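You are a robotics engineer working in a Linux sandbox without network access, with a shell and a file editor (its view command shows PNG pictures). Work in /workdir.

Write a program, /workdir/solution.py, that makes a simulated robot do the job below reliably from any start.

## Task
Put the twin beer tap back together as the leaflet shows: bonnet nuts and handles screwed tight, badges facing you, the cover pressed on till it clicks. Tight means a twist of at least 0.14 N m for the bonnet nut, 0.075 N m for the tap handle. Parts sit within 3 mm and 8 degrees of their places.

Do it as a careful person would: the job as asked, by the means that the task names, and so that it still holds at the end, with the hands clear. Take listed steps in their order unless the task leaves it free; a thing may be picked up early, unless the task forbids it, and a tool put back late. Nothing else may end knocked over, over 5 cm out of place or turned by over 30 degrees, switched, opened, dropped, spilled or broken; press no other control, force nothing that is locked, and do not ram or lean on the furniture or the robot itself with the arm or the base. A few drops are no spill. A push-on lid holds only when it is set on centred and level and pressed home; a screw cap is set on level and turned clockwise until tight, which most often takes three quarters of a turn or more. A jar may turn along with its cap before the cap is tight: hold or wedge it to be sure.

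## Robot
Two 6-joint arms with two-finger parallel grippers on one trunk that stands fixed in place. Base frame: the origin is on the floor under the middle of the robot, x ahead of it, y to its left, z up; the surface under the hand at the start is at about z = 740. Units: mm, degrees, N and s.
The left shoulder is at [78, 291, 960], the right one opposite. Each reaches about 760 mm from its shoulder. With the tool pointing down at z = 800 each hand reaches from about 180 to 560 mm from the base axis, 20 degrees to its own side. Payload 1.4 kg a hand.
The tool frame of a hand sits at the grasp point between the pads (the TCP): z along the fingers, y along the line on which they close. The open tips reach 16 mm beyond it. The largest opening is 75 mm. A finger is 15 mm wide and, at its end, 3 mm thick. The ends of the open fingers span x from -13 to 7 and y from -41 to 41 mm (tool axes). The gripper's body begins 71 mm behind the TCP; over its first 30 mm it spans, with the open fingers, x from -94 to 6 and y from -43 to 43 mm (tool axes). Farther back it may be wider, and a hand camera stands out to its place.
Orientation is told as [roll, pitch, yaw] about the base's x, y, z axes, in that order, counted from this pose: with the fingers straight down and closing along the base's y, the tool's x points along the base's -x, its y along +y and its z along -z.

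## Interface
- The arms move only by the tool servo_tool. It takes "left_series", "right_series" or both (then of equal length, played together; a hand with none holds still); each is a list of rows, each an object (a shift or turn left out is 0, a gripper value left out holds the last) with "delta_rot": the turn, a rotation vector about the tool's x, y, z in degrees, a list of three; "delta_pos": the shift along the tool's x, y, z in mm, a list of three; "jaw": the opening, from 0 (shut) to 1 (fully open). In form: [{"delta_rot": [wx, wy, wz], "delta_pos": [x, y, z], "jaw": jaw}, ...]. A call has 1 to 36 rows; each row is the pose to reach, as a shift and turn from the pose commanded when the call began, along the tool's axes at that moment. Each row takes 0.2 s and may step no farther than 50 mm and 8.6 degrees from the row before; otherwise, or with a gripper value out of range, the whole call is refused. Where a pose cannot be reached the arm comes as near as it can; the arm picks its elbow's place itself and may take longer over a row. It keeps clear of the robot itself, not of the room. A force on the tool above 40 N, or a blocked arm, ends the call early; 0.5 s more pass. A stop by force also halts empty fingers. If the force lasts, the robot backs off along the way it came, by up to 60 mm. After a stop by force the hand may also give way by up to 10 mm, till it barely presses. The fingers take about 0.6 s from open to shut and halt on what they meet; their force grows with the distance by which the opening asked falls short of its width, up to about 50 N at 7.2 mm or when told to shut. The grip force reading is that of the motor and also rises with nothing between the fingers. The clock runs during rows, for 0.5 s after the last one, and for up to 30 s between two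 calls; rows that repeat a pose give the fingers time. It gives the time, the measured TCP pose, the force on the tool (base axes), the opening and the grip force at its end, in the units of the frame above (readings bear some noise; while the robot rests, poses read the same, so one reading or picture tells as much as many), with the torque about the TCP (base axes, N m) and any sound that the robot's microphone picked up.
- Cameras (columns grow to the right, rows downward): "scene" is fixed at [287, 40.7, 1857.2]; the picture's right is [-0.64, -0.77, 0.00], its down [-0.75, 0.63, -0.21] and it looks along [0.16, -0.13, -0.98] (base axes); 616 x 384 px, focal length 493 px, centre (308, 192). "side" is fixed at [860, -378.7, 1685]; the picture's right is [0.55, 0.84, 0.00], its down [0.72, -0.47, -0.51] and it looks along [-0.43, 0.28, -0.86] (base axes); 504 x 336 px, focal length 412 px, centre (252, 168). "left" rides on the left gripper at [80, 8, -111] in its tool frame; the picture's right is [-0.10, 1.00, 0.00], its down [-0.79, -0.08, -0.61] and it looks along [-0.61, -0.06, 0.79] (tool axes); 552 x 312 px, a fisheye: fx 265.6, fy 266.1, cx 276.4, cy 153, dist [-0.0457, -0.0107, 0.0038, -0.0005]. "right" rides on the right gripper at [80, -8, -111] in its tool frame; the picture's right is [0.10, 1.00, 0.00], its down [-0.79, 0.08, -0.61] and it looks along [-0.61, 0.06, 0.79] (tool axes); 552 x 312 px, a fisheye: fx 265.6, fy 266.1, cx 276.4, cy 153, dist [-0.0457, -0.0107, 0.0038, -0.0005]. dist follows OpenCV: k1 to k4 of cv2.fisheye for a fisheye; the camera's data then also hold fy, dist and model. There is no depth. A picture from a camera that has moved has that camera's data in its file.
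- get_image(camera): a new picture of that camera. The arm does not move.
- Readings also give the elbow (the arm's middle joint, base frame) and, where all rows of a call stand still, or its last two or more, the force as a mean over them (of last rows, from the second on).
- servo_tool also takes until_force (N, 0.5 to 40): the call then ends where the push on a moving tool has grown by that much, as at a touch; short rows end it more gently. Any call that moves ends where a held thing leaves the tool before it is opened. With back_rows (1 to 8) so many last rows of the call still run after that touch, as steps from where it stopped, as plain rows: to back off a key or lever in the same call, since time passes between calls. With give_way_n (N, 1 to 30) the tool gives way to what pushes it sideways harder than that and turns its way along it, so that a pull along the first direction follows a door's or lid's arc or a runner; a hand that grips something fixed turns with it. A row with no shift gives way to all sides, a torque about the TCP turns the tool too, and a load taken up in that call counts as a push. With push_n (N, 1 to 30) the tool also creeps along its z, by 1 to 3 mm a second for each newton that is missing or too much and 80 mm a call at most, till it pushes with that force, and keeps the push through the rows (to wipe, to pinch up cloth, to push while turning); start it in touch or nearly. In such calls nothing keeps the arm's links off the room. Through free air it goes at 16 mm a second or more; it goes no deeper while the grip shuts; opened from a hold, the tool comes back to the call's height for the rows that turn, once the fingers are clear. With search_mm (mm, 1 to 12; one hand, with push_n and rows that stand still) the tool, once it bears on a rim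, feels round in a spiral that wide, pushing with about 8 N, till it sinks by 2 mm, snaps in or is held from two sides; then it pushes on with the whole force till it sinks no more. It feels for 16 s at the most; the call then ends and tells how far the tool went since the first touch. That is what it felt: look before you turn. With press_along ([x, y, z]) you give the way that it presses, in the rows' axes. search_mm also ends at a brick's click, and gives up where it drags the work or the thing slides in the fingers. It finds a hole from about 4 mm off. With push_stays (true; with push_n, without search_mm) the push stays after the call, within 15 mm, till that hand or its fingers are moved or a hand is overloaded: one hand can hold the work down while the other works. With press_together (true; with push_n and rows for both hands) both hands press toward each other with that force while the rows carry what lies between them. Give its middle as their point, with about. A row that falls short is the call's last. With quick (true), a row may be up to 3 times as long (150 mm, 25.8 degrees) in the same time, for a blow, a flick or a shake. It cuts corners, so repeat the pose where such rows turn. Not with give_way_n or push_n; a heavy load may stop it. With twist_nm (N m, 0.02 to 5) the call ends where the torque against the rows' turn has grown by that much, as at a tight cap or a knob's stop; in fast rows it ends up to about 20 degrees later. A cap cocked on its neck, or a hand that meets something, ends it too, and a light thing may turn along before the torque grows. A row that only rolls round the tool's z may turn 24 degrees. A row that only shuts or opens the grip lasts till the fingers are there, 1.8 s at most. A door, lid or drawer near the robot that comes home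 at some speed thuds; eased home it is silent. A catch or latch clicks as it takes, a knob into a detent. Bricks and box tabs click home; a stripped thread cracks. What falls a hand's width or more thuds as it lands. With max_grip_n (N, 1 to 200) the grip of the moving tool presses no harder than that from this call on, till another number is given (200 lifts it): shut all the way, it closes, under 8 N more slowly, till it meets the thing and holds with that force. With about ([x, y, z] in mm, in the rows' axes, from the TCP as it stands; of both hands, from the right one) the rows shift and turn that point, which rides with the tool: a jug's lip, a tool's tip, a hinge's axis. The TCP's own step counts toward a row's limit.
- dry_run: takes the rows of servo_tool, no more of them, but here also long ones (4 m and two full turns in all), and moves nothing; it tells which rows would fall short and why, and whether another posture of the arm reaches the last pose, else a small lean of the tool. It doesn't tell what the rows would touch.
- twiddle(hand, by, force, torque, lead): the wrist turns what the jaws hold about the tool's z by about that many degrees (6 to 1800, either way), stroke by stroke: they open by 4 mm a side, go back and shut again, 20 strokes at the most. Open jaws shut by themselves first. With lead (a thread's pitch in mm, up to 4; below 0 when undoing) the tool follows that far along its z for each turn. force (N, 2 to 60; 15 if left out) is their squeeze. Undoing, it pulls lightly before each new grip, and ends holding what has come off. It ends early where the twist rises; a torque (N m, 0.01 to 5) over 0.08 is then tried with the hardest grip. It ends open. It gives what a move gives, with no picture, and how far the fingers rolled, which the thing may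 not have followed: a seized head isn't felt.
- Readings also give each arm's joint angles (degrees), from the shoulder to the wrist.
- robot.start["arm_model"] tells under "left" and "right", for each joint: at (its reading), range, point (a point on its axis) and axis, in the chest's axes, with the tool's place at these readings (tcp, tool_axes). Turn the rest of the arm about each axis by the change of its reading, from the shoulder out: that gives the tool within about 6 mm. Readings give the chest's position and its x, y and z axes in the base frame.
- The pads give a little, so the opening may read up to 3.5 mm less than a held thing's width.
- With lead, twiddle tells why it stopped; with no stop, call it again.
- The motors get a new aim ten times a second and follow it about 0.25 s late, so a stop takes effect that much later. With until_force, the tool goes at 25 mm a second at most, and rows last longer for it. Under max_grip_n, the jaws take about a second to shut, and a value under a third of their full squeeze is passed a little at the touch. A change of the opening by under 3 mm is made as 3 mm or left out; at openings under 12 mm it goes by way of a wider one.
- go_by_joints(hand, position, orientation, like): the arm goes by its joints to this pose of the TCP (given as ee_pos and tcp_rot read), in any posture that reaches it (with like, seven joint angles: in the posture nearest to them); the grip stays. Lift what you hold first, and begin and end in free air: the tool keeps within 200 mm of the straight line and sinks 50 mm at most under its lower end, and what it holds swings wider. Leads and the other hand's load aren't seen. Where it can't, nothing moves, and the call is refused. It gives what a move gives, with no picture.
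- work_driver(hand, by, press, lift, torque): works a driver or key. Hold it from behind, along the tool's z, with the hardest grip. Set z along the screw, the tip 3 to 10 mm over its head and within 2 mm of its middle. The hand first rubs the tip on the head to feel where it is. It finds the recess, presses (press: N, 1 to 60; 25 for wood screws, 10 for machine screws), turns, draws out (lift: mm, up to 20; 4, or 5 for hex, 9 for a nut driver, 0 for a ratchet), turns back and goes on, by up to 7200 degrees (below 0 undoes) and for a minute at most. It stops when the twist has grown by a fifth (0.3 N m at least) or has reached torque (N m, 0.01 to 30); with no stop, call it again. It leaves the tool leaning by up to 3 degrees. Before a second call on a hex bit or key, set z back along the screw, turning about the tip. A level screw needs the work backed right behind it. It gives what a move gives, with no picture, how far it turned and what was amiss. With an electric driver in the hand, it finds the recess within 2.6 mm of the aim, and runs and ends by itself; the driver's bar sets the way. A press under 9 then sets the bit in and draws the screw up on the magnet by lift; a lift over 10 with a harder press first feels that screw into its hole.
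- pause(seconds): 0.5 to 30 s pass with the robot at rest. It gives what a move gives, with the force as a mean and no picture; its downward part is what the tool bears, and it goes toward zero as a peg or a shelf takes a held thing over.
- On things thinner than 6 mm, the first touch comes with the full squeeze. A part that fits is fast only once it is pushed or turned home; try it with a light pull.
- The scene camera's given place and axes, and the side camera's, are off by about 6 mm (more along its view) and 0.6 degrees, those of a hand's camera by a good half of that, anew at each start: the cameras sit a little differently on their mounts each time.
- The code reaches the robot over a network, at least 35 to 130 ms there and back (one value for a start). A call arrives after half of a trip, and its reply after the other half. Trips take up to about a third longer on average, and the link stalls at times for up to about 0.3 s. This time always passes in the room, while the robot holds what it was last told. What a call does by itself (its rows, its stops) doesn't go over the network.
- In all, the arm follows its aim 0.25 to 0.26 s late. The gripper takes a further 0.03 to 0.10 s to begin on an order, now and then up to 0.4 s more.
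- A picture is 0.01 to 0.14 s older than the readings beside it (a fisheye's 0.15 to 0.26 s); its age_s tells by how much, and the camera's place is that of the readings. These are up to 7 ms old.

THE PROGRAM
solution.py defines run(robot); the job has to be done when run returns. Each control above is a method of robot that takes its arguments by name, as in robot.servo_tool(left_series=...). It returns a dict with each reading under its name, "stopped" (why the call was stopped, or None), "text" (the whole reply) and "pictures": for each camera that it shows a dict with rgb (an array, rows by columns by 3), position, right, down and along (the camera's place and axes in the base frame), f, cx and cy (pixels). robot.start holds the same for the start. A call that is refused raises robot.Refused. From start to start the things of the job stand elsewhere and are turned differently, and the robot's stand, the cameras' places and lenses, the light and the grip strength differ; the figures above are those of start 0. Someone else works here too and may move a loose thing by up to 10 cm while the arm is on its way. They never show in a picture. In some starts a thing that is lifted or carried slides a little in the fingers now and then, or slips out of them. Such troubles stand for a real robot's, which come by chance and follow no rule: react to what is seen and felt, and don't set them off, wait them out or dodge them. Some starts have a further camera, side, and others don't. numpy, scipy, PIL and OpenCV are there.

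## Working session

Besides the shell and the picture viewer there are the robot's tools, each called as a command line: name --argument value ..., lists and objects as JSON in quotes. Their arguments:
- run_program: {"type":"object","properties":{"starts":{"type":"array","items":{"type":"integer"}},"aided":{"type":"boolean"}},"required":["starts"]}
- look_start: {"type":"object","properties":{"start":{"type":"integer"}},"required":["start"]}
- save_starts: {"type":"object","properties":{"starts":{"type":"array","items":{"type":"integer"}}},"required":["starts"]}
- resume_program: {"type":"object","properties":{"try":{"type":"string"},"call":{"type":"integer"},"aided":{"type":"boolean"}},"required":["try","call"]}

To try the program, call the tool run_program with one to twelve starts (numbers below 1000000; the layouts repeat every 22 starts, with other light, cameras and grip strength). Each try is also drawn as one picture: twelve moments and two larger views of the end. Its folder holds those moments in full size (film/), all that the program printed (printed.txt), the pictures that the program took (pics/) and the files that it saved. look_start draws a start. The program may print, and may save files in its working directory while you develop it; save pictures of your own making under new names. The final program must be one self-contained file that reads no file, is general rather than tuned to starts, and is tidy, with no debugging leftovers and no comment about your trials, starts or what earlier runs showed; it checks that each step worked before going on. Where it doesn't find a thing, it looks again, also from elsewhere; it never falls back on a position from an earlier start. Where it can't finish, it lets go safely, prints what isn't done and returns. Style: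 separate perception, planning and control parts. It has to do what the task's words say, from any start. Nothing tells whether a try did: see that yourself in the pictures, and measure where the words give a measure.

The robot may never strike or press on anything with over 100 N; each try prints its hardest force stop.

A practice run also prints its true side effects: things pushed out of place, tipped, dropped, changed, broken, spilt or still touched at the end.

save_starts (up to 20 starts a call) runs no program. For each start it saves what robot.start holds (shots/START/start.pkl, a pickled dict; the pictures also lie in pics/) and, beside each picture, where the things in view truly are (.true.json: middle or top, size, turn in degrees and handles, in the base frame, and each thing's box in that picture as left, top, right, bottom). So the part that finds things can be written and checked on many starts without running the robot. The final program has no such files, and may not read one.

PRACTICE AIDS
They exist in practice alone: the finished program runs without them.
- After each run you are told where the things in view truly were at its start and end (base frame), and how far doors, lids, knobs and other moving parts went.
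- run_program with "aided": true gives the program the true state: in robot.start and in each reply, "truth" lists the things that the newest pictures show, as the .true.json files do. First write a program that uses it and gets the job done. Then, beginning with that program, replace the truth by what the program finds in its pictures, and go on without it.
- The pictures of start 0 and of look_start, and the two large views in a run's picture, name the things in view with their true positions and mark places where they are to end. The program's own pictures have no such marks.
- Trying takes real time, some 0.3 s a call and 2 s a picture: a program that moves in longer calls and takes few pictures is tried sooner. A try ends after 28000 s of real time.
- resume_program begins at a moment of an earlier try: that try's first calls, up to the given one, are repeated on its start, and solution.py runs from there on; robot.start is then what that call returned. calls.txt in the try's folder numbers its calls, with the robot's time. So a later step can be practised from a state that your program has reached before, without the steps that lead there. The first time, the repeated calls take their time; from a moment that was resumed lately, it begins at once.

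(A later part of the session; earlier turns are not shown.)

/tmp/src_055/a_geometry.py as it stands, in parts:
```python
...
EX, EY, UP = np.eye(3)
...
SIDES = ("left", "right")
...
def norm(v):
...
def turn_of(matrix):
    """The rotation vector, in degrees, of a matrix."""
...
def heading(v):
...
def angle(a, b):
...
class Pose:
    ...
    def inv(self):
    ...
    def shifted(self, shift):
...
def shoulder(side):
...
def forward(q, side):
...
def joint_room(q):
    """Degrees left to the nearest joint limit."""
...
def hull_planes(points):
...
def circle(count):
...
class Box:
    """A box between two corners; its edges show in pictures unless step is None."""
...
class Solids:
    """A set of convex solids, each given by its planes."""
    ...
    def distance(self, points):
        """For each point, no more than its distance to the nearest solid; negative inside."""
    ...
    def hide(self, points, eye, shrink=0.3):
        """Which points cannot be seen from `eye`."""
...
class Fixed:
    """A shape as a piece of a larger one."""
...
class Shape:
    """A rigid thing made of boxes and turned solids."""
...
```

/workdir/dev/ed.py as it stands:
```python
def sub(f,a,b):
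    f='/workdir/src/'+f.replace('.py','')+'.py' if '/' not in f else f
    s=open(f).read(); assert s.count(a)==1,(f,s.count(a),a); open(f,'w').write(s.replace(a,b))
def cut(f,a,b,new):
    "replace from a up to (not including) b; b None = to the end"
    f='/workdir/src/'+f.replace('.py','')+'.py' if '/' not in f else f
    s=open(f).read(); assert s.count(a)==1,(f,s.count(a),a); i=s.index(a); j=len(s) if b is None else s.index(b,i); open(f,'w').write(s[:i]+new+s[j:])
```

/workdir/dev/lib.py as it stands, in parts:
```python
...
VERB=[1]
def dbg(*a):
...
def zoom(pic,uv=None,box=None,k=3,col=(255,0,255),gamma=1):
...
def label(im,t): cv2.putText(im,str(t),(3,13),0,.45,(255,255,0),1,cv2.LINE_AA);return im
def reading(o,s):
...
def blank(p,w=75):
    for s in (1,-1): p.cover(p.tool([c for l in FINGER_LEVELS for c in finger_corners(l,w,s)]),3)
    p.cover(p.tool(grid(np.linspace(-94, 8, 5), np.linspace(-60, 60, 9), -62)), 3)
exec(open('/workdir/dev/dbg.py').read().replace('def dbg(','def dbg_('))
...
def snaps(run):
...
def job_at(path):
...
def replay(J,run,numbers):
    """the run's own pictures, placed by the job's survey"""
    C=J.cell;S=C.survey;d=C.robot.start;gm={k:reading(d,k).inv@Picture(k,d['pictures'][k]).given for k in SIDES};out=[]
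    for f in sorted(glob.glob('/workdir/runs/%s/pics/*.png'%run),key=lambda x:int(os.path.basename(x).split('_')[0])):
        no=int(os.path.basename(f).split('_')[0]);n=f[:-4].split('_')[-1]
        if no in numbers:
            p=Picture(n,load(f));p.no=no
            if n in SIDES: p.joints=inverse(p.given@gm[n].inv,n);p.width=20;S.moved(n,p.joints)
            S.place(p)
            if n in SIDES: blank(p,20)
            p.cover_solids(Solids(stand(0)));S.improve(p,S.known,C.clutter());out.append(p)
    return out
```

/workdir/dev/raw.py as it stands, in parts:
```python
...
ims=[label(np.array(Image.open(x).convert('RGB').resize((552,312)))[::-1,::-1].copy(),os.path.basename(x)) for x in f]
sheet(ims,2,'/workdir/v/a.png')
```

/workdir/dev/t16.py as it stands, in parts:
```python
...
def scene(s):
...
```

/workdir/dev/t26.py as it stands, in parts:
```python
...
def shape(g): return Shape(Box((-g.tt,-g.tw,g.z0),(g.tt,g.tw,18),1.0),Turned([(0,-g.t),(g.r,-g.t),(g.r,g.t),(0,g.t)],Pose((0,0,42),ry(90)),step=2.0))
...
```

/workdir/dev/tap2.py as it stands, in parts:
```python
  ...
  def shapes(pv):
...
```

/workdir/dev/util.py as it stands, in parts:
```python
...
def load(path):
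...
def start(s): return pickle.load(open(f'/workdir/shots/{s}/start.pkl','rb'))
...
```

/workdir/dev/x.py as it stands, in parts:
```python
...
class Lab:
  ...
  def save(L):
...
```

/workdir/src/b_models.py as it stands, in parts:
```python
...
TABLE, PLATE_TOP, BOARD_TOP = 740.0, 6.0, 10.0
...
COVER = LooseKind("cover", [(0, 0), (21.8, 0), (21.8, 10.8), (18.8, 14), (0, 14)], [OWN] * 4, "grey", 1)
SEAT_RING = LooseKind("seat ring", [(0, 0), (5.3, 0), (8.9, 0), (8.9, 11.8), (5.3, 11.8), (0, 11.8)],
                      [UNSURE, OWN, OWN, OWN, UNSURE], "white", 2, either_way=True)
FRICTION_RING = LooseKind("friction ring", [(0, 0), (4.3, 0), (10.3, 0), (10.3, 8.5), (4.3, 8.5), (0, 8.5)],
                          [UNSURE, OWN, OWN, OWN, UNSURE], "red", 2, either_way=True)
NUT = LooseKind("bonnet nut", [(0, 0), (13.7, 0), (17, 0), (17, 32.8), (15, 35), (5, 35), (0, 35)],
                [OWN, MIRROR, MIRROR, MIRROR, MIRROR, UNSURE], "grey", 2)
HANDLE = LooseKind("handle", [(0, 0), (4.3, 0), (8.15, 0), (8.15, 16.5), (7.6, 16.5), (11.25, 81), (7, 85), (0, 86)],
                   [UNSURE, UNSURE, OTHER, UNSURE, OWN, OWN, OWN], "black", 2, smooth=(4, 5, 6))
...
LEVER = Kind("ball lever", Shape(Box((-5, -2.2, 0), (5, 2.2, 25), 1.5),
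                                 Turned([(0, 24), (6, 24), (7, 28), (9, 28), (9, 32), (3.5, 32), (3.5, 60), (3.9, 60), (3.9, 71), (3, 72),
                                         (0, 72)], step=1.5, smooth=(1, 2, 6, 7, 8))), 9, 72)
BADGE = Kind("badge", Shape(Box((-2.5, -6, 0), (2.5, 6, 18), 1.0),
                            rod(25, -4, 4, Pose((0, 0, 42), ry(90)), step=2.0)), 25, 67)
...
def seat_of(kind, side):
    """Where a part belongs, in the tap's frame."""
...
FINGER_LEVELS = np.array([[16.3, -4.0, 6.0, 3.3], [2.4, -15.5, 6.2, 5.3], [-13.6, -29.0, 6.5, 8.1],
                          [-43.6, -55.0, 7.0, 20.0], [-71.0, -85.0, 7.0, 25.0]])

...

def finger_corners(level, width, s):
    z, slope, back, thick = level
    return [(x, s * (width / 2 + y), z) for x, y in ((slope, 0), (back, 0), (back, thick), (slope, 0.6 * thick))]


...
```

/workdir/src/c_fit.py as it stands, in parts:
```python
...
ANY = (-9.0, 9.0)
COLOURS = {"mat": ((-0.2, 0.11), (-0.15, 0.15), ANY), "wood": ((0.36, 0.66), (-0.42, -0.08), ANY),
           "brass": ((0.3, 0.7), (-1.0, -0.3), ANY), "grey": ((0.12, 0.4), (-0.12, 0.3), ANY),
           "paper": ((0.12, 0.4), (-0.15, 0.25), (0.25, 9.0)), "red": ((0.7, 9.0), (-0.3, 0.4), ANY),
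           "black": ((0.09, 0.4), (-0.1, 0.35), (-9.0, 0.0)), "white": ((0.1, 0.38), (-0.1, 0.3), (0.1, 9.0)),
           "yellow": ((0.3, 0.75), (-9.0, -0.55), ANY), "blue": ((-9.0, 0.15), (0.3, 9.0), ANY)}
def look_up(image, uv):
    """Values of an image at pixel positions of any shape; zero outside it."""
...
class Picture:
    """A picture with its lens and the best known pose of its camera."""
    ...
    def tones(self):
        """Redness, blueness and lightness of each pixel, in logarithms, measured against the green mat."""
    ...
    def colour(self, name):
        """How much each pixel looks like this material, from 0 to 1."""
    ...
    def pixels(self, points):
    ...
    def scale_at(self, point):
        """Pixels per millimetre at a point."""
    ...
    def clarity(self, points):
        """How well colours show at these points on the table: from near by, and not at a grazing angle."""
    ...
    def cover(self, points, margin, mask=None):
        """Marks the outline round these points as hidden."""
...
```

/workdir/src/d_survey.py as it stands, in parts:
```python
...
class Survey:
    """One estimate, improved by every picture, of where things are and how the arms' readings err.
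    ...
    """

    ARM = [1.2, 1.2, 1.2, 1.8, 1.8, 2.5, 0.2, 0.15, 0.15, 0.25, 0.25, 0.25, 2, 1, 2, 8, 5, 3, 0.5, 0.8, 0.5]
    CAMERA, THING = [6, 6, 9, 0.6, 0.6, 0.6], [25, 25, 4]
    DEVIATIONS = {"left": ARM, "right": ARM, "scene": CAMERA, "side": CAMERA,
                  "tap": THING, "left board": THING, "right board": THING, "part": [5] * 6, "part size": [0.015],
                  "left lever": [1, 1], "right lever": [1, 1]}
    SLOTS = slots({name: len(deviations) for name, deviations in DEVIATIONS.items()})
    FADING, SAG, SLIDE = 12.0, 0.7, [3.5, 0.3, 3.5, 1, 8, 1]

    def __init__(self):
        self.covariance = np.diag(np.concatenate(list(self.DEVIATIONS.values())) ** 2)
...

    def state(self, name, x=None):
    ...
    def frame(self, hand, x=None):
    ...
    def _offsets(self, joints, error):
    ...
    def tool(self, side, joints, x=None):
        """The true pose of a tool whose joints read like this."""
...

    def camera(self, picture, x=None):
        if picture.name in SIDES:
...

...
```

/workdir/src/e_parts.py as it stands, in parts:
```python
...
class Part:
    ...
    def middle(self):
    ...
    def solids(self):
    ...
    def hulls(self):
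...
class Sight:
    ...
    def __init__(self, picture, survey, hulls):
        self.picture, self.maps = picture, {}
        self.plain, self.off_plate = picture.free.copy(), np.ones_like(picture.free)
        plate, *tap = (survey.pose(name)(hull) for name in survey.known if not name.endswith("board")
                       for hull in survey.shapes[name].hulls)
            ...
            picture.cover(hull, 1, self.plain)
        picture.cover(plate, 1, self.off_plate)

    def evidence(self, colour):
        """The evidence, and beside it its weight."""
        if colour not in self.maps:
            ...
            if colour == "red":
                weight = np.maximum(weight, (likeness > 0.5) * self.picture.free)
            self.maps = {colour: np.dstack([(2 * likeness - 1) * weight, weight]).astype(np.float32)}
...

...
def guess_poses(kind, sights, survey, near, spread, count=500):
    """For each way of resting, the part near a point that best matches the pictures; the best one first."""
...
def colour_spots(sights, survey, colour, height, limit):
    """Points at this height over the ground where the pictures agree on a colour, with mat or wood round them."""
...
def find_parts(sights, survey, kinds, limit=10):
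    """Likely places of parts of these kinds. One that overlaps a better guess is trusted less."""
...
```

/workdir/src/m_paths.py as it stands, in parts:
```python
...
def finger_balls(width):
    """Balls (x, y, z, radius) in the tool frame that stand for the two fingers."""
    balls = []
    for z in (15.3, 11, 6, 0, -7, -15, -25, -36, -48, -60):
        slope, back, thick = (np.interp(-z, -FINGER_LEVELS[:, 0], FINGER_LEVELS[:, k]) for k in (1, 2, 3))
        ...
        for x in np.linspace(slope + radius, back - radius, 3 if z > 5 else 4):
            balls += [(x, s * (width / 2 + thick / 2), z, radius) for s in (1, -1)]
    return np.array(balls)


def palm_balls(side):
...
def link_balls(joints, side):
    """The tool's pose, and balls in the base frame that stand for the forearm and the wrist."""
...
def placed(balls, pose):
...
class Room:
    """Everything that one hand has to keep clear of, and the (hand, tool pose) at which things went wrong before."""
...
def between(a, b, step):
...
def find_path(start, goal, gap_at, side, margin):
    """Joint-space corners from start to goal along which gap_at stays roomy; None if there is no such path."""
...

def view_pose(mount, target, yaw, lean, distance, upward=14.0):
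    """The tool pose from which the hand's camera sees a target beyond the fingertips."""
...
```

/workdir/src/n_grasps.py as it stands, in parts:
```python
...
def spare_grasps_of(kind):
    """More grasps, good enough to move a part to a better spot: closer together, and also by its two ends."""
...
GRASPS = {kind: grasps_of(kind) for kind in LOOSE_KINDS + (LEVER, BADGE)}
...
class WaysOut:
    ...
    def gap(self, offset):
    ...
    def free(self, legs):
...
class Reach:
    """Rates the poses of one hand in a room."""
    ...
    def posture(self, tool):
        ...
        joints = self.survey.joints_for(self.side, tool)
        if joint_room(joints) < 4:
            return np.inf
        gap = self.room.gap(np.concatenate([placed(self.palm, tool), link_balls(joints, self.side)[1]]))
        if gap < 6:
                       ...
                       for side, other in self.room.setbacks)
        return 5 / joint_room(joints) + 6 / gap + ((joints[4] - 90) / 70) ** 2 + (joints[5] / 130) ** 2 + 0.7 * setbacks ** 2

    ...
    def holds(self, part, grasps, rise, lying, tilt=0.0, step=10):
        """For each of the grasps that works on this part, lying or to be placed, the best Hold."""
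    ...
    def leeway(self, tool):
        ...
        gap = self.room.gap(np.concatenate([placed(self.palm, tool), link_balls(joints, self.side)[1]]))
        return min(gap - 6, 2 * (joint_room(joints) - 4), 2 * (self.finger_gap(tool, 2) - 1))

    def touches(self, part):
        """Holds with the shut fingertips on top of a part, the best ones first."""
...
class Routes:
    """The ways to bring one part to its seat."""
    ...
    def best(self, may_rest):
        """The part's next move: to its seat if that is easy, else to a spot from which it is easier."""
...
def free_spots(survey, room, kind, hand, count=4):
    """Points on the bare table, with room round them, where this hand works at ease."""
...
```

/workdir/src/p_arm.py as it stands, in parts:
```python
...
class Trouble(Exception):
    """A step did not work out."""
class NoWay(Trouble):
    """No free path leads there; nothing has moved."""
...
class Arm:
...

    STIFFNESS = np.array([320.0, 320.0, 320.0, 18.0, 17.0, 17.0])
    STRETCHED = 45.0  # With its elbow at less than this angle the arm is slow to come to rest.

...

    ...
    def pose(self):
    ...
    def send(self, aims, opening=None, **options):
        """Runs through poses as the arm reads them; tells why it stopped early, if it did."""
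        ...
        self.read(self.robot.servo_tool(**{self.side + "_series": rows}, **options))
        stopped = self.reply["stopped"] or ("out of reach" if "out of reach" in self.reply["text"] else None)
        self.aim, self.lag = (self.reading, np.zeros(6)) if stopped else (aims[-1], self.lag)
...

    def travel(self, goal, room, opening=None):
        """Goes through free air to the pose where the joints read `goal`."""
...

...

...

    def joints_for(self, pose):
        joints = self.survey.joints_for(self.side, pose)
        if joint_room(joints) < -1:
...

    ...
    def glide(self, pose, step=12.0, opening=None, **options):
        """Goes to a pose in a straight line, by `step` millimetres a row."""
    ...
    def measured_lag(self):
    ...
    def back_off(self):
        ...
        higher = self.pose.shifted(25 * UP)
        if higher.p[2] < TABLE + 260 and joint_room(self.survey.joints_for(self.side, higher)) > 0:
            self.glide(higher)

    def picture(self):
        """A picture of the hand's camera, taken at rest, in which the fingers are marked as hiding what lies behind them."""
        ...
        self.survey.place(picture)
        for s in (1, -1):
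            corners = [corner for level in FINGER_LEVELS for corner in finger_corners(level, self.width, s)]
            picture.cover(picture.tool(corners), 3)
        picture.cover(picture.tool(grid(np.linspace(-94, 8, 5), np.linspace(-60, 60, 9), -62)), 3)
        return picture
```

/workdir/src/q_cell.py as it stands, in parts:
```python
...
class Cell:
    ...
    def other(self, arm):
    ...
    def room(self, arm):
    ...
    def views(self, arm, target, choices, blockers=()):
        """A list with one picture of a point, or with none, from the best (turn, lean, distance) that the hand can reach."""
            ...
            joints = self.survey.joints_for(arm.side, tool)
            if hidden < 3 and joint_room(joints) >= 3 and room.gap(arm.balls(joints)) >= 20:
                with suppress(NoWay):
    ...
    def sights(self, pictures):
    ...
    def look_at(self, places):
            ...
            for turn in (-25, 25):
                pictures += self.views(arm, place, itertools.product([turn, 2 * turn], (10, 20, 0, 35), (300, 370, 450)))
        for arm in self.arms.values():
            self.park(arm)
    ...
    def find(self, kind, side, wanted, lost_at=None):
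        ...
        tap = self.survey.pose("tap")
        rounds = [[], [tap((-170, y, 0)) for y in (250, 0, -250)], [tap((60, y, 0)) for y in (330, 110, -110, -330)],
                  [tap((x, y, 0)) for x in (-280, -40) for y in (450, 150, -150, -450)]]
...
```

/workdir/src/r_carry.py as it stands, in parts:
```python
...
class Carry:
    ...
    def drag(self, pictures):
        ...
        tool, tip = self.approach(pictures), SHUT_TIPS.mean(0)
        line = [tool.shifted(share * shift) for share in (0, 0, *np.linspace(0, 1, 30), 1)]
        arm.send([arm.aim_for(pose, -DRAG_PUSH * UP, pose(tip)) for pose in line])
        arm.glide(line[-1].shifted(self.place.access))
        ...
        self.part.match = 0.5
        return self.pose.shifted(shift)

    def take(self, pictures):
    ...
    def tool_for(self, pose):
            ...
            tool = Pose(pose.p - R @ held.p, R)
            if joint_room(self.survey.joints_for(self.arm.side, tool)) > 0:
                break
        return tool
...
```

```bash
cd /workdir && cat > /tmp/a.py <<'E'
from lib import *
VERB[0]=0
rows=[]
for d in sorted(glob.glob('/workdir/runs/05[256]_start*')+glob.glob('/workdir/runs/060_start*')):
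    cps=sorted(glob.glob(d+'/cp_*.pkl'),key=os.path.getmtime)
    if not cps or not os.path.exists(d+'/snaps.pkl'): continue
    D=pickle.load(open(cps[-1],'rb'))['survey']; S=Survey()
    if len(D['x'])!=len(S.x): continue
    S.x=D['x']
    for s in snaps(os.path.basename(d)):
        p=s['pic']
        if p['joints'] is not None: rows.append(np.r_[p['joints'],p['joints']+S._offsets(p['joints'],S.state(p['name']))])
R=np.array(rows); print(len(R)); print(R.min(0)[6:],R.max(0)[6:])
o=np.argsort(-R[:,9])[:40]; print(R[o][::3][:,[3,9,10,11]].round(1).tolist())
print(np.abs(R[:,6:]-R[:,:6]).max(0))
E
dev/py /tmp/a.py
```

```text
2787
[ -61.94  -38.3    17.59  -85.2    22.38 -113.05] [ 66.37  87.82 165.26  84.6  149.65 112.8 ]
[[79.7, 84.6, 76.0, 24.2], [79.3, 84.2, 75.4, 25.0], [77.1, 82.6, 89.5, -55.2], [85.3, 81.8, 61.4, -74.7], [75.5, 81.1, 75.8, -44.4], [83.1, 80.7, 51.7, -68.7], [80.3, 80.5, 79.0, -45.1], [74.5, 80.0, 91.2, -2.0], [73.4, 78.9, 91.3, -2.0], [73.2, 78.5, 56.0, 58.3], [75.1, 78.1, 81.1, -58.2], [80.5, 77.7, 78.6, -44.9], [79.5, 76.6, 75.0, -47.5], [73.5, 76.5, 89.9, -55.8]]
[0.98 1.58 0.88 5.95 2.79 5.3 ]
```

```bash
cd /workdir && cat > /tmp/a.py <<'E'
from lib import *
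VERB[0]=0
run='060_start18';J=job_at(run+'/cp_7.pkl');C=J.cell;S=C.survey
fs=sorted(glob.glob('/workdir/runs/%s/pics/*.png'%run),key=lambda x:int(os.path.basename(x).split('_')[0]))
nos=[int(os.path.basename(f).split('_')[0]) for f in fs]; nos=[n for n in nos if n>449]
P=replay(J,run,nos); ring=S.pose('tap')((38,-57,10)); ims=[]; last=None
for p in P:
    uv=p.pixels(ring)
    if last is not None and p.name==last.name and norm(p.camera.p-last.camera.p)<3: continue
    last=p
    if not(0<uv[0]<p.rgb.shape[1] and 0<uv[1]<p.rgb.shape[0]): continue
    r=max(14,40*p.scale_at(ring)); hid=Solids(S.solids()).hide(ring+8*circle(8)+4*UP,p.camera.p).sum()
    ims.append(label(cv2.resize(zoom(p,None,(uv[0]-r,uv[1]-r,uv[0]+r,uv[1]+r),4,gamma=.7),(160,160)),'%d%s h%d'%(p.no,p.name[:2],hid)))
ims=ims[:32]; ims+=[0*ims[0]]*(-len(ims)%8)
Image.fromarray(np.vstack([np.hstack(ims[i:i+8]) for i in range(0,len(ims),8)])).save('/workdir/v/a.png')
E
rm -f v/a.png; dev/py /tmp/a.py; grep "^stock" runs/060_start18/log.txt | while read l; do echo "$l" | grep -oE "\('fric[^)]*\)" | tr '\n' ' '; echo; done
```

```text
('fric', 493, 12, 750, 0.83) 
('fric', 493, 12, 750, 0.83) 

('fric', 548, -92, 756, 0.53) ('fric', 550, -123, 756, 0.5) 
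('fric', 652, -85, 750, 0.53) ('fric', 554, -108, 755, 0.46) ('fric', 550, -133, 756, 0.42) 
```

View /workdir/v/a.png

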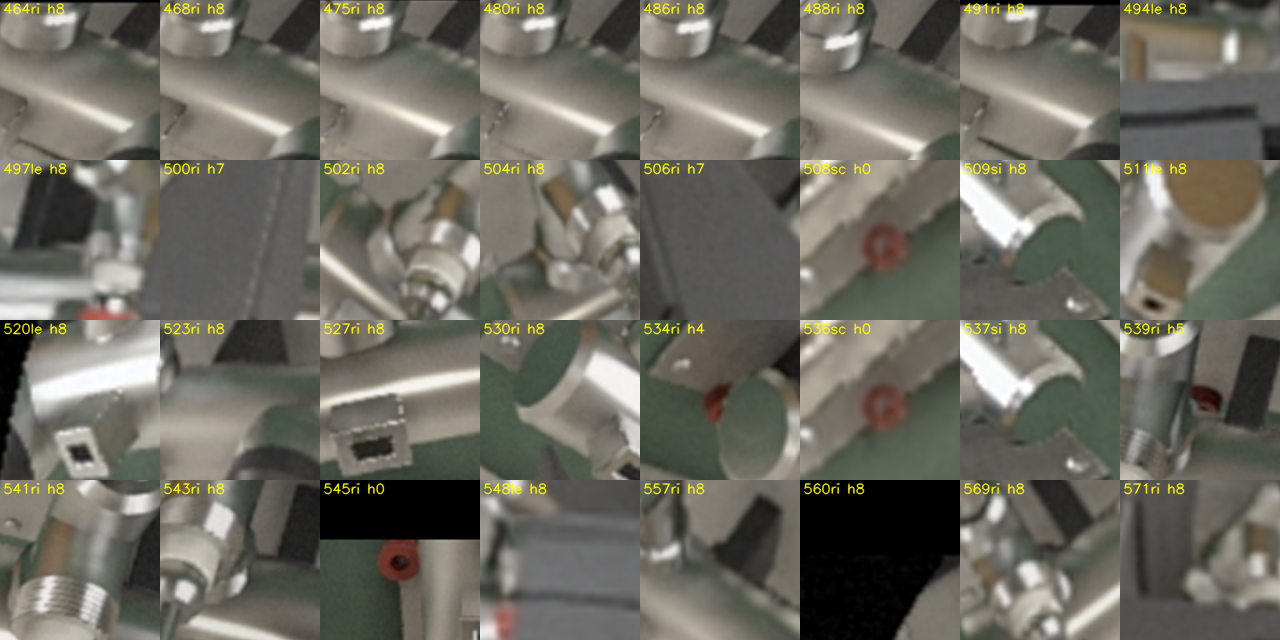

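```bash
cd /workdir && cat > /tmp/a.py <<'E'
from lib import *
VERB[0]=0
run='060_start18';J=job_at(run+'/cp_7.pkl');C=J.cell;S=C.survey
P=replay(J,run,[494,497,500,502,504,506,508,509]); ring=S.pose('tap')((38,-57,10)); sights=C.sights(P)
for s in sights:
    p=s.picture; uv=p.pixels(ring+6*circle(6)+4*UP)
    print(p.no,p.name,'red',look_up(p.colour('red'),uv).round(1),'w',look_up(s.evidence('red'),uv)[:,1].round(1),'clar',round(float(p.clarity(ring)),2))
print([x.round().tolist() for x in colour_spots(sights,S,'red',8,10)], ring)
print([(g.middle.round().tolist(),round(g.tilt),round(float(g.match),2)) for g in guess_poses(FRICTION_RING,sights,S,ring,7,300)])
E
dev/py /tmp/a.py; grep -n -A6 "def clarity\|def cover(" src/c_fit.py | cut -c1-170; grep -n -A8 "^COLOURS" src/c_fit.py | cut -c1-170
```

```text
494 left red [0. 0. 0. 0. 0. 0.] w [0. 0. 0. 0. 0. 0.] clar 0.11
497 left red [0. 0. 0. 0. 0. 0.] w [0. 0. 0. 0. 0. 0.] clar 0.13
500 right red [0. 0. 0. 0. 0. 0.] w [0. 0. 0. 0. 0. 0.] clar 0.26
502 right red [0. 0. 0. 0. 0. 0.] w [0. 0. 0. 0. 0. 0.] clar 0.36
504 right red [0. 0. 0. 0. 0. 0.] w [0. 0. 0. 0. 0. 0.] clar 0.31
506 right red [0. 0. 0. 0. 0. 0.] w [0. 0. 0. 0. 0. 0.] clar 0.19
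508 scene red [0.9 0.6 0.1 0.  0.  0.5] w [1. 1. 1. 1. 1. 1.] clar 0.37
509 side red [0. 0. 0. 0. 0. 0.] w [0. 0. 0. 0. 0. 0.] clar 0.3
[] [ 570.76 -216.59  750.  ]
[([553.0, -213.0, 756.0], 90, 0.33), ([551.0, -209.0, 757.0], 66, 0.13), ([569.0, -216.0, 750.0], 0, 0.13)]
103:    def clarity(self, points):
104-        """How well colours show at these points on the table: from near by, and not at a grazing angle."""
105-        offsets = self.camera.p - points
106-        return np.minimum(self.focal[0] / np.linalg.norm(offsets, axis=-1), 1.5) * np.minimum(1.5 * unit(offsets)[..., 2] ** 2, 1)
107-
108:    def cover(self, points, margin, mask=None):
109-        """Marks the outline round these points as hidden."""
110-        mask, seen = self.free if mask is None else mask, self.camera.inv(points)
111-        seen = seen[seen[:, 2] > 0]
112-        if len(seen):
113-            hull = cv2.convexHull(np.clip(self.lens(seen), -2000, 3000).round().astype(np.int32))
114-            cv2.fillConvexPoly(mask, hull, 0)
8:COLOURS = {"mat": ((-0.2, 0.11), (-0.15, 0.15), ANY), "wood": ((0.36, 0.66), (-0.42, -0.08), ANY),
9-           "brass": ((0.3, 0.7), (-1.0, -0.3), ANY), "grey": ((0.12, 0.4), (-0.12, 0.3), ANY),
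10-           "paper": ((0.12, 0.4), (-0.15, 0.25), (0.25, 9.0)), "red": ((0.7, 9.0), (-0.3, 0.4), ANY),
11-           "black": ((0.09, 0.4), (-0.1, 0.35), (-9.0, 0.0)), "white": ((0.1, 0.38), (-0.1, 0.3), (0.1, 9.0)),
12-           "yellow": ((0.3, 0.75), (-9.0, -0.55), ANY), "blue": ((-9.0, 0.15), (0.3, 9.0), ANY)}
13-
14-
15-def look_up(image, uv):
16-    """Values of an image at pixel positions of any shape; zero outside it."""
```

```bash
cd /workdir && sed -n 24,60p src/c_fit.py | cut -c1-170; cat > /tmp/a.py <<'E'
from lib import *
VERB[0]=0
# tones of friction rings in the fixed cameras of all saved starts, and the reddest other things
for s in range(21):
    d=start(s); row=[]
    for cam in ('scene','side'):
        if cam not in d['pictures']: continue
        p=Picture(cam,d['pictures'][cam]); T=json.load(open('/workdir/shots/%d/pics/000_%s.true.json'%(s,cam))); T=T if isinstance(T,list) else T['things']
        t0=p.tones[...,0]; other=np.ones(t0.shape,bool)
        for t in T:
            if t['name']=='friction ring':
                l,tp,r,b=[int(v) for v in t['box']]; v=np.sort(t0[max(tp,0):b+1,max(l,0):r+1].ravel())[::-1]; other[max(tp-3,0):b+4,max(l-3,0):r+4]=0
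                row.append('%s %.2f/%.2f'%(cam[:2],v[2],v[len(v)//3]))
        row.append('(o %d %d)'%(((t0>.6)&other&(p.tones[...,1]>-.1)).sum(),((t0>.7)&other&(p.tones[...,1]>-.3)).sum()))
    print(s,*row)
E
dev/py /tmp/a.py
```

```text
    """A picture with its lens and the best known pose of its camera."""

    def __init__(self, name, data):
        self.rgb = np.asarray(data["rgb"])[..., :3]
        self.data = {k: v for k, v in data.items() if k != "rgb"}  # DBG
        self.focal = np.array([data["f"], data.get("fy", data["f"])], float)
        self.middle = np.array([data["cx"], data["cy"]], float)
        self.dist = list(data["dist"]) if data.get("model") == "fisheye" else None
        left, _, right = np.linalg.svd(np.array([data["right"], data["down"], data["along"]], float).T)
        self.camera = Pose(data["position"], left @ right)
        self.given, self.name = self.camera, name
        self.joints = self.tool = self.width = self.fits = None
        self.free = np.zeros(self.rgb.shape[:2], np.float32)
        self.free[2:-2, 2:-2] = 1
        if self.dist:
            v, u = np.mgrid[:self.rgb.shape[0], :self.rgb.shape[1]]
            self.free[np.hypot(u - self.middle[0], v - self.middle[1]) > self.focal[0]] = 0
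        self.inside = self.free.copy()
        red, green, blue = cv2.split(self.smoothed())
        light = (red + green + blue) / 3
        level = cv2.GaussianBlur(light, (0, 0), 4)[..., None] + 20
        layers = np.dstack([0.7 * light, 1.6 * (red - green), 1.2 * (blue - green)])
        self.slope_u = cv2.Sobel(layers, cv2.CV_32F, 1, 0) / (8 * level)
        self.slope_v = cv2.Sobel(layers, cv2.CV_32F, 0, 1) / (8 * level)

    def smoothed(self):
        return cv2.GaussianBlur(self.rgb.astype(np.float32), (0, 0), 0.7)

    @cached_property
    def tones(self):
        """Redness, blueness and lightness of each pixel, in logarithms, measured against the green mat."""
        logs = np.log(self.smoothed() + 8)
        tones = np.dstack([logs[..., 0] - logs[..., 1], logs[..., 2] - logs[..., 1], logs.mean(2)])
        samples = tones[::3, ::3].reshape(-1, 3)
        green = samples[(samples[:, 0] < -0.07) & (samples[:, 1] < -0.06) & (samples[:, 2] > 3.3)]
        return tones - (np.median(green, 0) if len(green) > 200 else np.float32([-0.19, -0.19, 4.3]))

0 sc 1.01/0.79 sc 1.19/0.88 (o 28 23) si 1.09/0.73 si 1.23/0.83 (o 2 0)Traceback (most recent call last):
  File "/tmp/a.py", line 12, in <module>
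    l,tp,r,b=[int(v) for v in t['box']]; v=np.sort(t0[max(tp,0):b+1,max(l,0):r+1].ravel())[::-1]; other[max(tp-3,0):b+4,max(l-3,0):r+4]=0
                              ~^^^^^^^
KeyError: 'box'
```

```bash
cd /workdir && sed -i "s/if t\['name'\]=='friction ring':/if t['name']=='friction ring' and 'box' in t:/" /tmp/a.py; dev/py /tmp/a.py
```

```text
0 sc 1.01/0.79 sc 1.19/0.88 (o 28 23) si 1.09/0.73 si 1.23/0.83 (o 2 0)
1 sc 1.25/0.87 (o 32 23) si 1.15/0.88 si 1.15/0.75 (o 9 7)
2 sc 1.13/0.75 sc 1.04/0.75 (o 12 8) si 1.08/0.78 si 1.19/0.85 (o 10 9)
3 sc 1.21/0.94 sc 1.14/0.89 (o 33 28) si 1.11/0.79 si 1.42/0.93 (o 10 8)
4 sc 1.03/0.79 sc 1.12/0.86 (o 27 22) si 1.16/0.85 si 1.27/0.85 (o 14 11)
5 sc 1.26/0.92 sc 1.17/0.85 (o 13 8) si 1.47/0.94 si 1.25/0.83 (o 0 0)
6 sc 1.07/0.88 sc 1.11/0.90 (o 32 28) si 0.91/0.66 si 1.02/0.65 (o 0 0)
7 sc 1.18/0.89 sc 1.23/0.89 (o 24 18) si 1.12/0.83 si 1.04/0.72 (o 0 0)
8 sc 1.25/0.87 (o 15 13) si 1.22/0.80 si 1.18/0.78 (o 0 0)
9 sc 1.41/1.01 sc 1.34/0.96 (o 20 16) si 1.27/0.85 si 1.43/0.84 (o 0 0)
10 sc 1.12/0.81 sc 1.24/0.91 (o 7 3) si 0.98/0.64 si 1.40/0.92 (o 0 0)
11 sc 0.85/0.69 sc 1.00/0.78 (o 9 6) si 1.23/0.89 (o 8 4)
12 sc 0.83/0.71 sc 0.80/0.69 (o 20 15) si 1.09/0.70 si 1.18/0.76 (o 1 0)
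13 sc 1.03/0.84 sc 1.11/0.91 (o 34 25) si 1.10/0.79 si 1.18/0.89 (o 0 0)
14 sc 1.09/0.76 sc 0.99/0.79 (o 12 8) si 1.22/0.82 (o 21 15)
15 sc 1.23/0.84 sc 1.10/0.92 (o 20 15) si 1.15/0.83 si 1.11/0.93 (o 5 2)
16 sc 0.85/0.71 sc 0.92/0.71 (o 7 3) si 1.41/0.97 si 1.55/1.04 (o 6 4)
17 sc 1.02/0.86 sc 1.10/0.89 (o 41 29) si 1.17/0.81 si 1.30/0.83 (o 20 16)
18 sc 0.96/0.80 sc 0.74/0.62 (o 4 0) si 0.84/0.66 (o 13 9)
19 sc 1.04/0.88 sc 1.03/0.84 (o 32 26) si 1.51/0.88 (o 55 42)
20 sc 1.02/0.71 sc 0.99/0.82 (o 6 1) si 1.01/0.83 (o 0 0)
```

```bash
cd /workdir && cat > /tmp/e6.py <<'E'
from ed import *
# finger model
sub('b_models','''                          [-43.6, -55.0, 7.0, 20.0], [-71.0, -85.0, 7.0, 25.0]])''','''                          [-42.0, -56.0, 7.0, 19.6], [-54.0, -92.0, 7.0, 26.0], [-71.0, -94.0, 7.0, 26.0]])''')
cut('b_models','def finger_corners(level, width, s):',None,'''def finger_hulls(width):
    """The corners of the convex pieces of both fingers, in the tool frame."""
    return [np.array([(x, s * (width / 2 + y), z) for z, slope, back, thick in levels
                      for x, y in ((slope, 0), (back, 0), (back, thick), (slope, 0.6 * thick))])
            for s in (1, -1) for levels in zip(FINGER_LEVELS, FINGER_LEVELS[1:])]


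def hand_solids(width):
    """The fingers and the palm in the tool frame."""
    return Box((-94, -50, -101), (8, 50, -69)).solids + [hull_planes(hull) for hull in finger_hulls(width)]
''')
sub('p_arm','''        for s in (1, -1):
            corners = [corner for level in FINGER_LEVELS for corner in finger_corners(level, self.width, s)]
            picture.cover(picture.tool(corners), 3)
''','''        for hull in finger_hulls(self.width):
            picture.cover(picture.tool(hull), 3)
''')
sub('m_paths','''    for z in (15.3, 11, 6, 0, -7, -15, -25, -36, -48, -60):''','''    for z in (15.3, 11, 6, 0, -7, -15, -25, -36, -47):''')
sub('m_paths','''for s in (1, -1)]
    return np.array(balls)
''','''for s in (1, -1)]
    balls += [(x, s * (width / 2 + y), -60, 11) for x in np.linspace(-87, 0, 6) for y in (6, 20) for s in (1, -1)]
    return np.array(balls)
''')
sub('/workdir/dev/lib.py','''    for s in (1,-1): p.cover(p.tool([c for l in FINGER_LEVELS for c in finger_corners(l,w,s)]),3)
''','''    for h in finger_hulls(w): p.cover(p.tool(h),3)
''')
# arm: retry, resync
cut('p_arm','    def travel(self, goal, room, opening=None):','    def joints_for(self, pose):','''    def plan(self, goal, room, width):
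        """The poses, one for each row, of a free way to where the joints read `goal`."""
        hand = np.concatenate([finger_balls(width), palm_balls(self.side), self.load])

        def gap_at(joints):
            balls = np.concatenate([placed(hand, self.survey.tool(self.side, joints)), link_balls(joints, self.side)[1]])
            return min(room.gap(balls), (balls[:, 2] - balls[:, 3]).min() - TABLE - NUT.height + 10)

        corners = find_path(self.joints, goal, gap_at, self.side, 22.0) or find_path(self.joints, goal, gap_at, self.side, 9.0)
        if corners is None:
            raise NoWay("there is no free way for the %s hand" % self.side)
        return rows_along(corners, self.side)

    def travel(self, goal, room, opening=None):
        """Goes through free air to the pose where the joints read `goal`."""
        for _ in range(3):
            aims = self.plan(goal, room, max(self.width, opening or 0))
            aims += aims[-1:] * (5 if goal[2] < self.STRETCHED else 1)
            stopped = next(filter(None, (self.send(aims[k:k + 36], opening) for k in range(0, len(aims), 36))), None)
            if stopped != self.OUT_OF_REACH:
                break
            self.settle()
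        if stopped:
            raise Trouble("the %s hand was stopped on its way" % self.side)
        self.settle()

    def settle(self):
        """Measures the joints' lag in free air. More than is natural means that a stop has shifted the robot's own aim."""
        if norm(self.reading.p - self.aim.p) > 7 or norm(turn_of(self.reading.R @ self.aim.R.T)) > 2.5:
            dbg("RESYNC", self.reading.p - self.aim.p)  # DBG
            self.aim = self.reading
        self.lag = self.measured_lag()

''')
sub('p_arm','''("out of reach" if "out of reach" in self.reply["text"] else None)''','''(self.OUT_OF_REACH if self.OUT_OF_REACH in self.reply["text"] else None)''')
sub('p_arm','''    STRETCHED = 45.0''','''    OUT_OF_REACH = "out of reach"
    STRETCHED = 45.0''')
sub('p_arm','''        if higher.p[2] < TABLE + 260 and joint_room(self.survey.joints_for(self.side, higher)) > 0:
            self.glide(higher)
''','''        if higher.p[2] < TABLE + 260 and self.reaches(higher):
            self.glide(higher)
            self.settle()
''')
sub('p_arm','''    def joints_for(self, pose):
''','''    def reaches(self, pose):
        return joint_room(self.survey.joints_for(self.side, pose)) > 0

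    def joints_for(self, pose):
''')
sub('r_carry','''            if joint_room(self.survey.joints_for(self.arm.side, tool)) > 0:
''','''            if self.arm.reaches(tool):
''')
sub('r_carry','''        line = [tool.shifted(share * shift) for share in (0, 0, *np.linspace(0, 1, 30), 1)]
''','''        line = [tool] + list(itertools.takewhile(arm.reaches, (tool.shifted(share * shift) for share in (0, *np.linspace(0, 1, 30), 1))))
''')
sub('r_carry','''        return self.pose.shifted(shift)
''','''        return self.pose.shifted(line[-1].p - tool.p)
''')
sub('m_paths','''def view_pose(''','''def rows_along(corners, side):
    """Poses of the tool along a path in joint space, as far apart as one row may go."""
    rows = [(forward(corners[0], side), corners[0])]
    for a, b in zip(corners, corners[1:]):
        steps = [(forward(joints, side), joints) for joints in between(a, b, 5)]
        for step, (pose, joints) in zip(steps, steps[1:]):
            last, last_joints = rows[-1]
            if norm(pose.p - last.p) > 40 or norm(turn_of(pose.R @ last.R.T)) > 7.5 or np.abs(joints - last_joints).max() > 8:
                rows.append(step)
        rows.append(steps[-1])
    return [pose for pose, _ in rows[1:]]


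def view_pose(''')
# the wrist's true stop
sub('d_survey','''    def camera(self, picture, x=None):''','''    def joint_room(self, side, joints):
        """Degrees left to the nearest limit of the readings, or to the true stop of the wrist's pitch."""
        if joints is None:
            return joint_room(joints)
        return min(joint_room(joints), self.WRIST_STOP - abs((joints + self._offsets(joints, self.state(side)))[3]))

    def camera(self, picture, x=None):''')
sub('d_survey','''    FADING, SAG, SLIDE = 12.0, 0.7, [3.5, 0.3, 3.5, 1, 8, 1]''','''    FADING, SAG, WRIST_STOP, SLIDE = 12.0, 0.7, 86.5, [3.5, 0.3, 3.5, 1, 8, 1]''')
sub('n_grasps','''        if joint_room(joints) < 4:
            return np.inf
''','''        margin = self.survey.joint_room(self.side, joints)
        if margin < 4:
            return np.inf
''')
sub('n_grasps','return 5 / joint_room(joints) + 6 / gap','return 5 / margin + 6 / gap')
sub('n_grasps','2 * (joint_room(joints) - 4)','2 * (self.survey.joint_room(self.side, joints) - 4)')
sub('q_cell','hidden < 3 and joint_room(joints) >= 3','hidden < 3 and self.survey.joint_room(arm.side, joints) >= 3')
# red
sub('c_fit','"red": ((0.7, 9.0), (-0.3, 0.4), ANY)','"red": ((0.58, 9.0), (-0.1, 0.45), ANY)')
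sub('e_parts','''        self.plain, self.off_plate = picture.free.copy(), np.ones_like(picture.free)
''','''        self.plain, self.off_necks, self.off_plate = picture.free.copy(), picture.free.copy(), np.ones_like(picture.free)
''')
sub('e_parts','''        picture.cover(plate, 1, self.off_plate)
''','''        picture.cover(plate, 1, self.off_plate)
        for side in SIDES:
            picture.cover((survey.pose("tap") @ seat_of(FRICTION_RING, side))(FRICTION_RING.shape.hulls[0]), 3, self.off_necks)
''')
sub('e_parts','(likeness > 0.5) * self.picture.free)','(likeness > 0.5) * self.off_necks)')
sub('q_cell','''                pictures += self.views(arm, place, itertools.product([turn, 2 * turn], (10, 20, 0, 35), (300, 370, 450)))
''','''                choices = itertools.product([turn, 2 * turn, 0], (10, 20, 0, 35, -10), (300, 370, 450, 230))
                pictures += self.views(arm, place, choices, self.survey.solids())
''')
sub('q_cell','''[tap((60, y, 0)) for y in (330, 110, -110, -330)]''','''[tap((60, y, 0)) for y in (300, 70, -70, -300)]''')
E
dev/py /tmp/e6.py; grep -n "finger_corners" src/*.py dev/lib.py; cat > /tmp/a.py <<'E'
from lib import *
VERB[0]=0
for name,box in (('old',((0.7,9.0),(-0.3,0.4),ANY)),('new',COLOURS['red']),('new2',((0.58,9.0),(-0.18,0.45),ANY))):
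    COLOURS['red']=box; A=[];F=[]
    for s in range(21):
        d=start(s)
        for cam,data_ in d['pictures'].items():
            p=Picture(cam,data_); T=json.load(open('/workdir/shots/%d/pics/000_%s.true.json'%(s,cam))); T=T if isinstance(T,list) else T['things']
            L=p.colour('red'); other=p.free>0
            for t in T:
                if t['name']=='friction ring' and 'box' in t:
                    l,tp,r,b=[int(v) for v in t['box']]; A.append(L[max(tp,0):b+1,max(l,0):r+1].mean()); other[max(tp-3,0):b+4,max(l-3,0):r+4]=0
            F.append((L*other).sum())
    print(name,np.percentile(A,[3,10,25,50,90]),np.percentile(F,[50,75,90,100]))
COLOURS['red']=((0.58, 9.0), (-0.1, 0.45), ANY)
run='060_start18';J=job_at(run+'/cp_7.pkl');C=J.cell;S=C.survey
for nos in ([494,497,500,502,504,506,508,509],[511,520,523,527,530,534,536,537]):
    P=replay(J,run,nos); print([(g.middle.round().tolist(),round(g.tilt),round(float(g.match),2)) for g in find_parts(C.sights(P),S,[FRICTION_RING])])
E
dev/py /tmp/a.py; cat dev/t25.py | cut -c1-220
```

```text
old [0.22 0.3  0.38 0.49 0.61] [ 0.49  8.73 23.08 43.43]
new [0.21 0.36 0.46 0.54 0.64] [ 3.7  13.66 28.82 58.89]
new2 [0.33 0.43 0.5  0.59 0.68] [ 4.26 13.66 31.9  58.89]
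[([573.0, -217.0, 756.0], 90, 0.63)]
[([573.0, -218.0, 756.0], 90, 0.67)]
from t16 import *
def say(r):
    return '%s%.1f%s%d/%d'%(r.purpose[0].upper()*(r.purpose!='fit'),r.cost,r.pick.side[0],angle(r.pick.tool.axis,-UP),angle(r.place.tool.axis,-UP)) if r.pick else 'NO'
for s in map(int,sys.argv[1:]):
    np.random.seed(s);S,parts=scene(s);[setattr(p,"guided",p.kind in (LEVER,BADGE)) for p in parts];t0=time.time();out=[];tap=S.pose('tap')
    for k in ORDER:
        for side in SIDES[:1 if k is COVER else 2]:
            mine=[p for p in parts if p.kind is k]
            if not mine:continue
            p=max(mine,key=lambda p:tap.inv(p.middle)[1]*sign_of(side));parts.remove(p)
            room=Room(S.solids()+[x for q in parts for x in q.solids()]);o=[];t1=time.time()
            for n in range(4):
                r=Routes(S,SIDES,room,p,side).best(n==0);o.append(say(r))
                if r.purpose=='fit':break
                p=Part(k,r.place.tool@r.place.grasp.pose.inv);o[-1]+='%s t%d'%(tap.inv(p.middle)[:2].astype(int).tolist(),p.tilt)
            if len(o)>1 or r.cost>3:out.append('%s(%.0fs) %s |'%(k.name[:2],time.time()-t1,' > '.join(o)))
            S.shapes['tap']=Shape(*S.shapes['tap'].pieces,Fixed(k.shape,seat_of(k,side)))
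    print(s,'%.0fs'%(time.time()-t0),' '.join(out),flush=True)
```

```bash
cd /workdir && sed -i 's/"red": ((0.58, 9.0), (-0.1, 0.45), ANY)/"red": ((0.58, 9.0), (-0.18, 0.45), ANY)/' src/c_fit.py && (dev/py t25.py 0 1 2 3 5 6 7 8 9 10 > /tmp/p1.txt 2>&1 &) ; timeout 560 dev/py t25.py 11 12 13 14 15 16 17 18 19 20 4 > /tmp/p2.txt 2>&1; sleep 5; cat /tmp/p1.txt /tmp/p2.txt | cut -c1-330
```

```text
0 15s se(4s) R5.4r22/20[-293, 130] t90 > 1.9l30/60 | fr(6s) D3.0r53/53[-105, -13] t0 > 1.3l40/40 |
1 11s fr(4s) D7.1l52/52[38, 131] t0 > 2.3l40/40 |
2 10s ha(4s) R1.9r25/20[-244, 10] t90 > 0.8r20/70 |
3 10s fr(3s) D3.8r51/51[71, -100] t0 > 1.9r40/40 |
5 11s ha(6s) R3.2r10/10[-253, 100] t90 > 0.8l10/80 |
6 9s bo(3s) R4.1r50/40[-314, 30] t0 > 0.9r20/20 | ha(3s) R3.6r33/30[-314, 30] t90 > 0.6r10/80 |
7 10s fr(2s) D7.3l54/54[74, 265] t0 > 4.9l40/40 | ha(3s) R3.3l20/0[-300, 171] t90 > 0.7r10/80 |
8 7s bo(1s) R2.4r30/30[-226, 71] t0 > 0.7r10/10 |
9 6s 
10 9s se(4s) R7.9l14/10[-319, -51] t90 > 2.2r20/70 |
11 7s 
12 14s se(5s) R4.9r0/0[-296, 153] t90 > 2.1l30/60 | ha(5s) R1.8r25/22[-296, 153] t90 > 0.8r20/70 |
13 7s ha(2s) R2.1l27/40[-297, 151] t90 > 0.7r20/70 |
14 9s bo(4s) R3.6l10/10[-262, 69] t90 > 1.8r30/60 |
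15 7s ha(2s) R10.9l34/30[-266, -13] t90 > 0.7l10/80 |
16 10s se(1s) R4.0r40/40[-167, -458] t0 > 0.6r10/10 | ha(4s) R1.8r23/20[-241, 51] t90 > 0.8r20/70 |
17 9s se(1s) R4.1l40/40[-264, 34] t0 > 0.7l20/20 | ha(4s) R2.1l28/31[-264, 34] t90 > 0.7r14/80 |
18 22s fr(9s) R3.7l20/10[-243, 166] t90 > 1.9l30/60 | fr(4s) D5.6r19/19[41, -135] t0 > 1.0r10/10 | ha(3s) R4.7r28/30[-243, 151] t90 > 0.8l10/80 |
19 15s se(10s) R5.0l14/10[-316, 73] t90 > 2.0r30/60 |
20 7s 
4 12s fr(6s) D2.8r49/49[-297, 67] t0 > 2.0l10/10 | ha(3s) NO |
```

```bash
cd /workdir && ls -d runs/*_start4 | tr '\n' ' '; for d in runs/05*_start4; do grep -E "CHECKPOINT" $d/log.txt | tail -1; grep -E "^Route hand|^Route badg" $d/log.txt; done; cat > /tmp/a.py <<'E'
from t16 import *
np.random.seed(4);S,parts=scene(4);tap=S.pose('tap')
for k in (COVER,SEAT_RING,LEVER,FRICTION_RING,NUT):
    for side in SIDES[:1 if k is COVER else 2]: S.shapes['tap']=Shape(*S.shapes['tap'].pieces,Fixed(k.shape,seat_of(k,side)))
H=[p for p in parts if p.kind is HANDLE]; rest=[p for p in parts if p.kind is BADGE]
for p in H:
  print(p.middle,tap.inv(p.middle),p.tilt,heading(p.pose.axis),[round(norm(p.middle-shoulder(s))) for s in SIDES])
  for side in SIDES:
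    R=Routes(S,SIDES,Room(S.solids()+[x for q in rest for x in q.solids()]),p,side); r=R.best(True)
    print(side,[len(f) for f in R.fitting],r.cost,r.purpose,[len(re.holds(p,GRASPS[HANDLE],45,True)) for re in R.reaches])
print(len(S.bare),[free_spots(S,R.room,HANDLE,s,3) for s in SIDES])
E
dev/py /tmp/a.py
```

```text
runs/003_start4 runs/004_start4 runs/021_start4 runs/052_start4 CHECKPOINT 1 call 742 real 1004 cpu 149 rss 366
[363.  447.  751.3] [-58.64 117.99  11.3 ] 88.00000000000401 155.0 [396, 833]
left [25, 8] inf fit [0, 0]
right [27, 16] inf fit [0, 0]
[511.   41.  751.3] [-239.44 -274.5    11.3 ] 87.000000000006 79.0 [560, 603]
left [25, 8] 1.5130692587558565 fit [35, 11]
right [27, 16] 1.4136711915129796 fit [35, 11]
1500 [[array([360.,  85., 740.]), array([315.,  25., 740.]), array([390.,  10., 740.])], [array([360., -80., 740.]), array([ 405., -170.,  740.]), array([315., -20., 740.])]]
```

```bash
cd /workdir && cat >> /tmp/a.py <<'E'
p=H[0]; room=Room(S.solids()+[x for q in rest for x in q.solids()]); new=finger_balls
def old(w): return new(w)[:-24]
finger_balls=old
re=Reach(S,'left',room); hs=re.holds(p,GRASPS[HANDLE]+spare_grasps_of(HANDLE),45,True)
finger_balls=new
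print(len(hs))
for h in sorted(hs.values(),key=cost_of)[:10]:
    B=placed(new(h.opening+2)[-24:],h.tool); g=room.solids.distance(B[:,:3])-11; k=g.argmin()
    print(round(h.cost,1),'h',h.grasp.pose.p.round(),'lean',round(angle(h.tool.axis,-UP)),h.opening,'gap',g.min().round(1),new(h.opening+2)[-24:][k],tap.inv(B[k,:3]).round(),S.joints_for('left',h.tool).round())
print([tap.inv(q.middle).round() for q in rest], tap.inv(p.pose.p), tap.inv(p.pose((0,0,86))), tap.inv(shoulder('left')))
print(len(re.touches(p)))
E
dev/py /tmp/a.py | tail -13; grep -A3 "STEP handle" runs/052_start4/log.txt | head -0; awk '/^STEP handle left/{f=1} f' runs/052_start4/log.txt | grep -iE "^(route|inspect|TROUBLE|STEP)" | cut -c1-150 | head
```

```text
[363.  447.  751.3] [-58.64 117.99  11.3 ] 88.00000000000401 155.0 [396, 833]
left [25, 8] inf fit [0, 0]
right [27, 16] inf fit [0, 0]
[511.   41.  751.3] [-239.44 -274.5    11.3 ] 87.000000000006 79.0 [560, 603]
left [25, 8] 1.5130692587558565 fit [35, 11]
right [27, 16] 1.4136711915129796 fit [35, 11]
1500 [[array([360.,  85., 740.]), array([315.,  25., 740.]), array([390.,  10., 740.])], [array([360., -80., 740.]), array([ 405., -170.,  740.]), array([315., -20., 740.])]]
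0
[array([-80., 168.,  44.])] [-43.77  77.67   9.8 ] [-73.5  158.31  12.8 ] [-377.29  226.98  220.  ]
191
STEP handle left
inspect handle [357.19, 445.38, 750.41] 87.47 0.63
Route rest 6.06 ('left', 7, 14) [-58.0, 119.0, 10.0] 87
TROUBLE handle left there is no free way for the left hand
inspect handle [357.82, 424.34, 754.74] 82.97 0.81
Route rest 2.78 ('left', 36, 18) [-73.0, 104.0, 15.0] 83
inspect handle [315.96, 29.59, 750.4] 86.81 0.81
Route fit 0.99 ('left', 27, 60) [-382.0, -145.0, 10.0] 87
STEP handle right
inspect handle [503.16, 37.97, 752.7] 86.96 0.74
```

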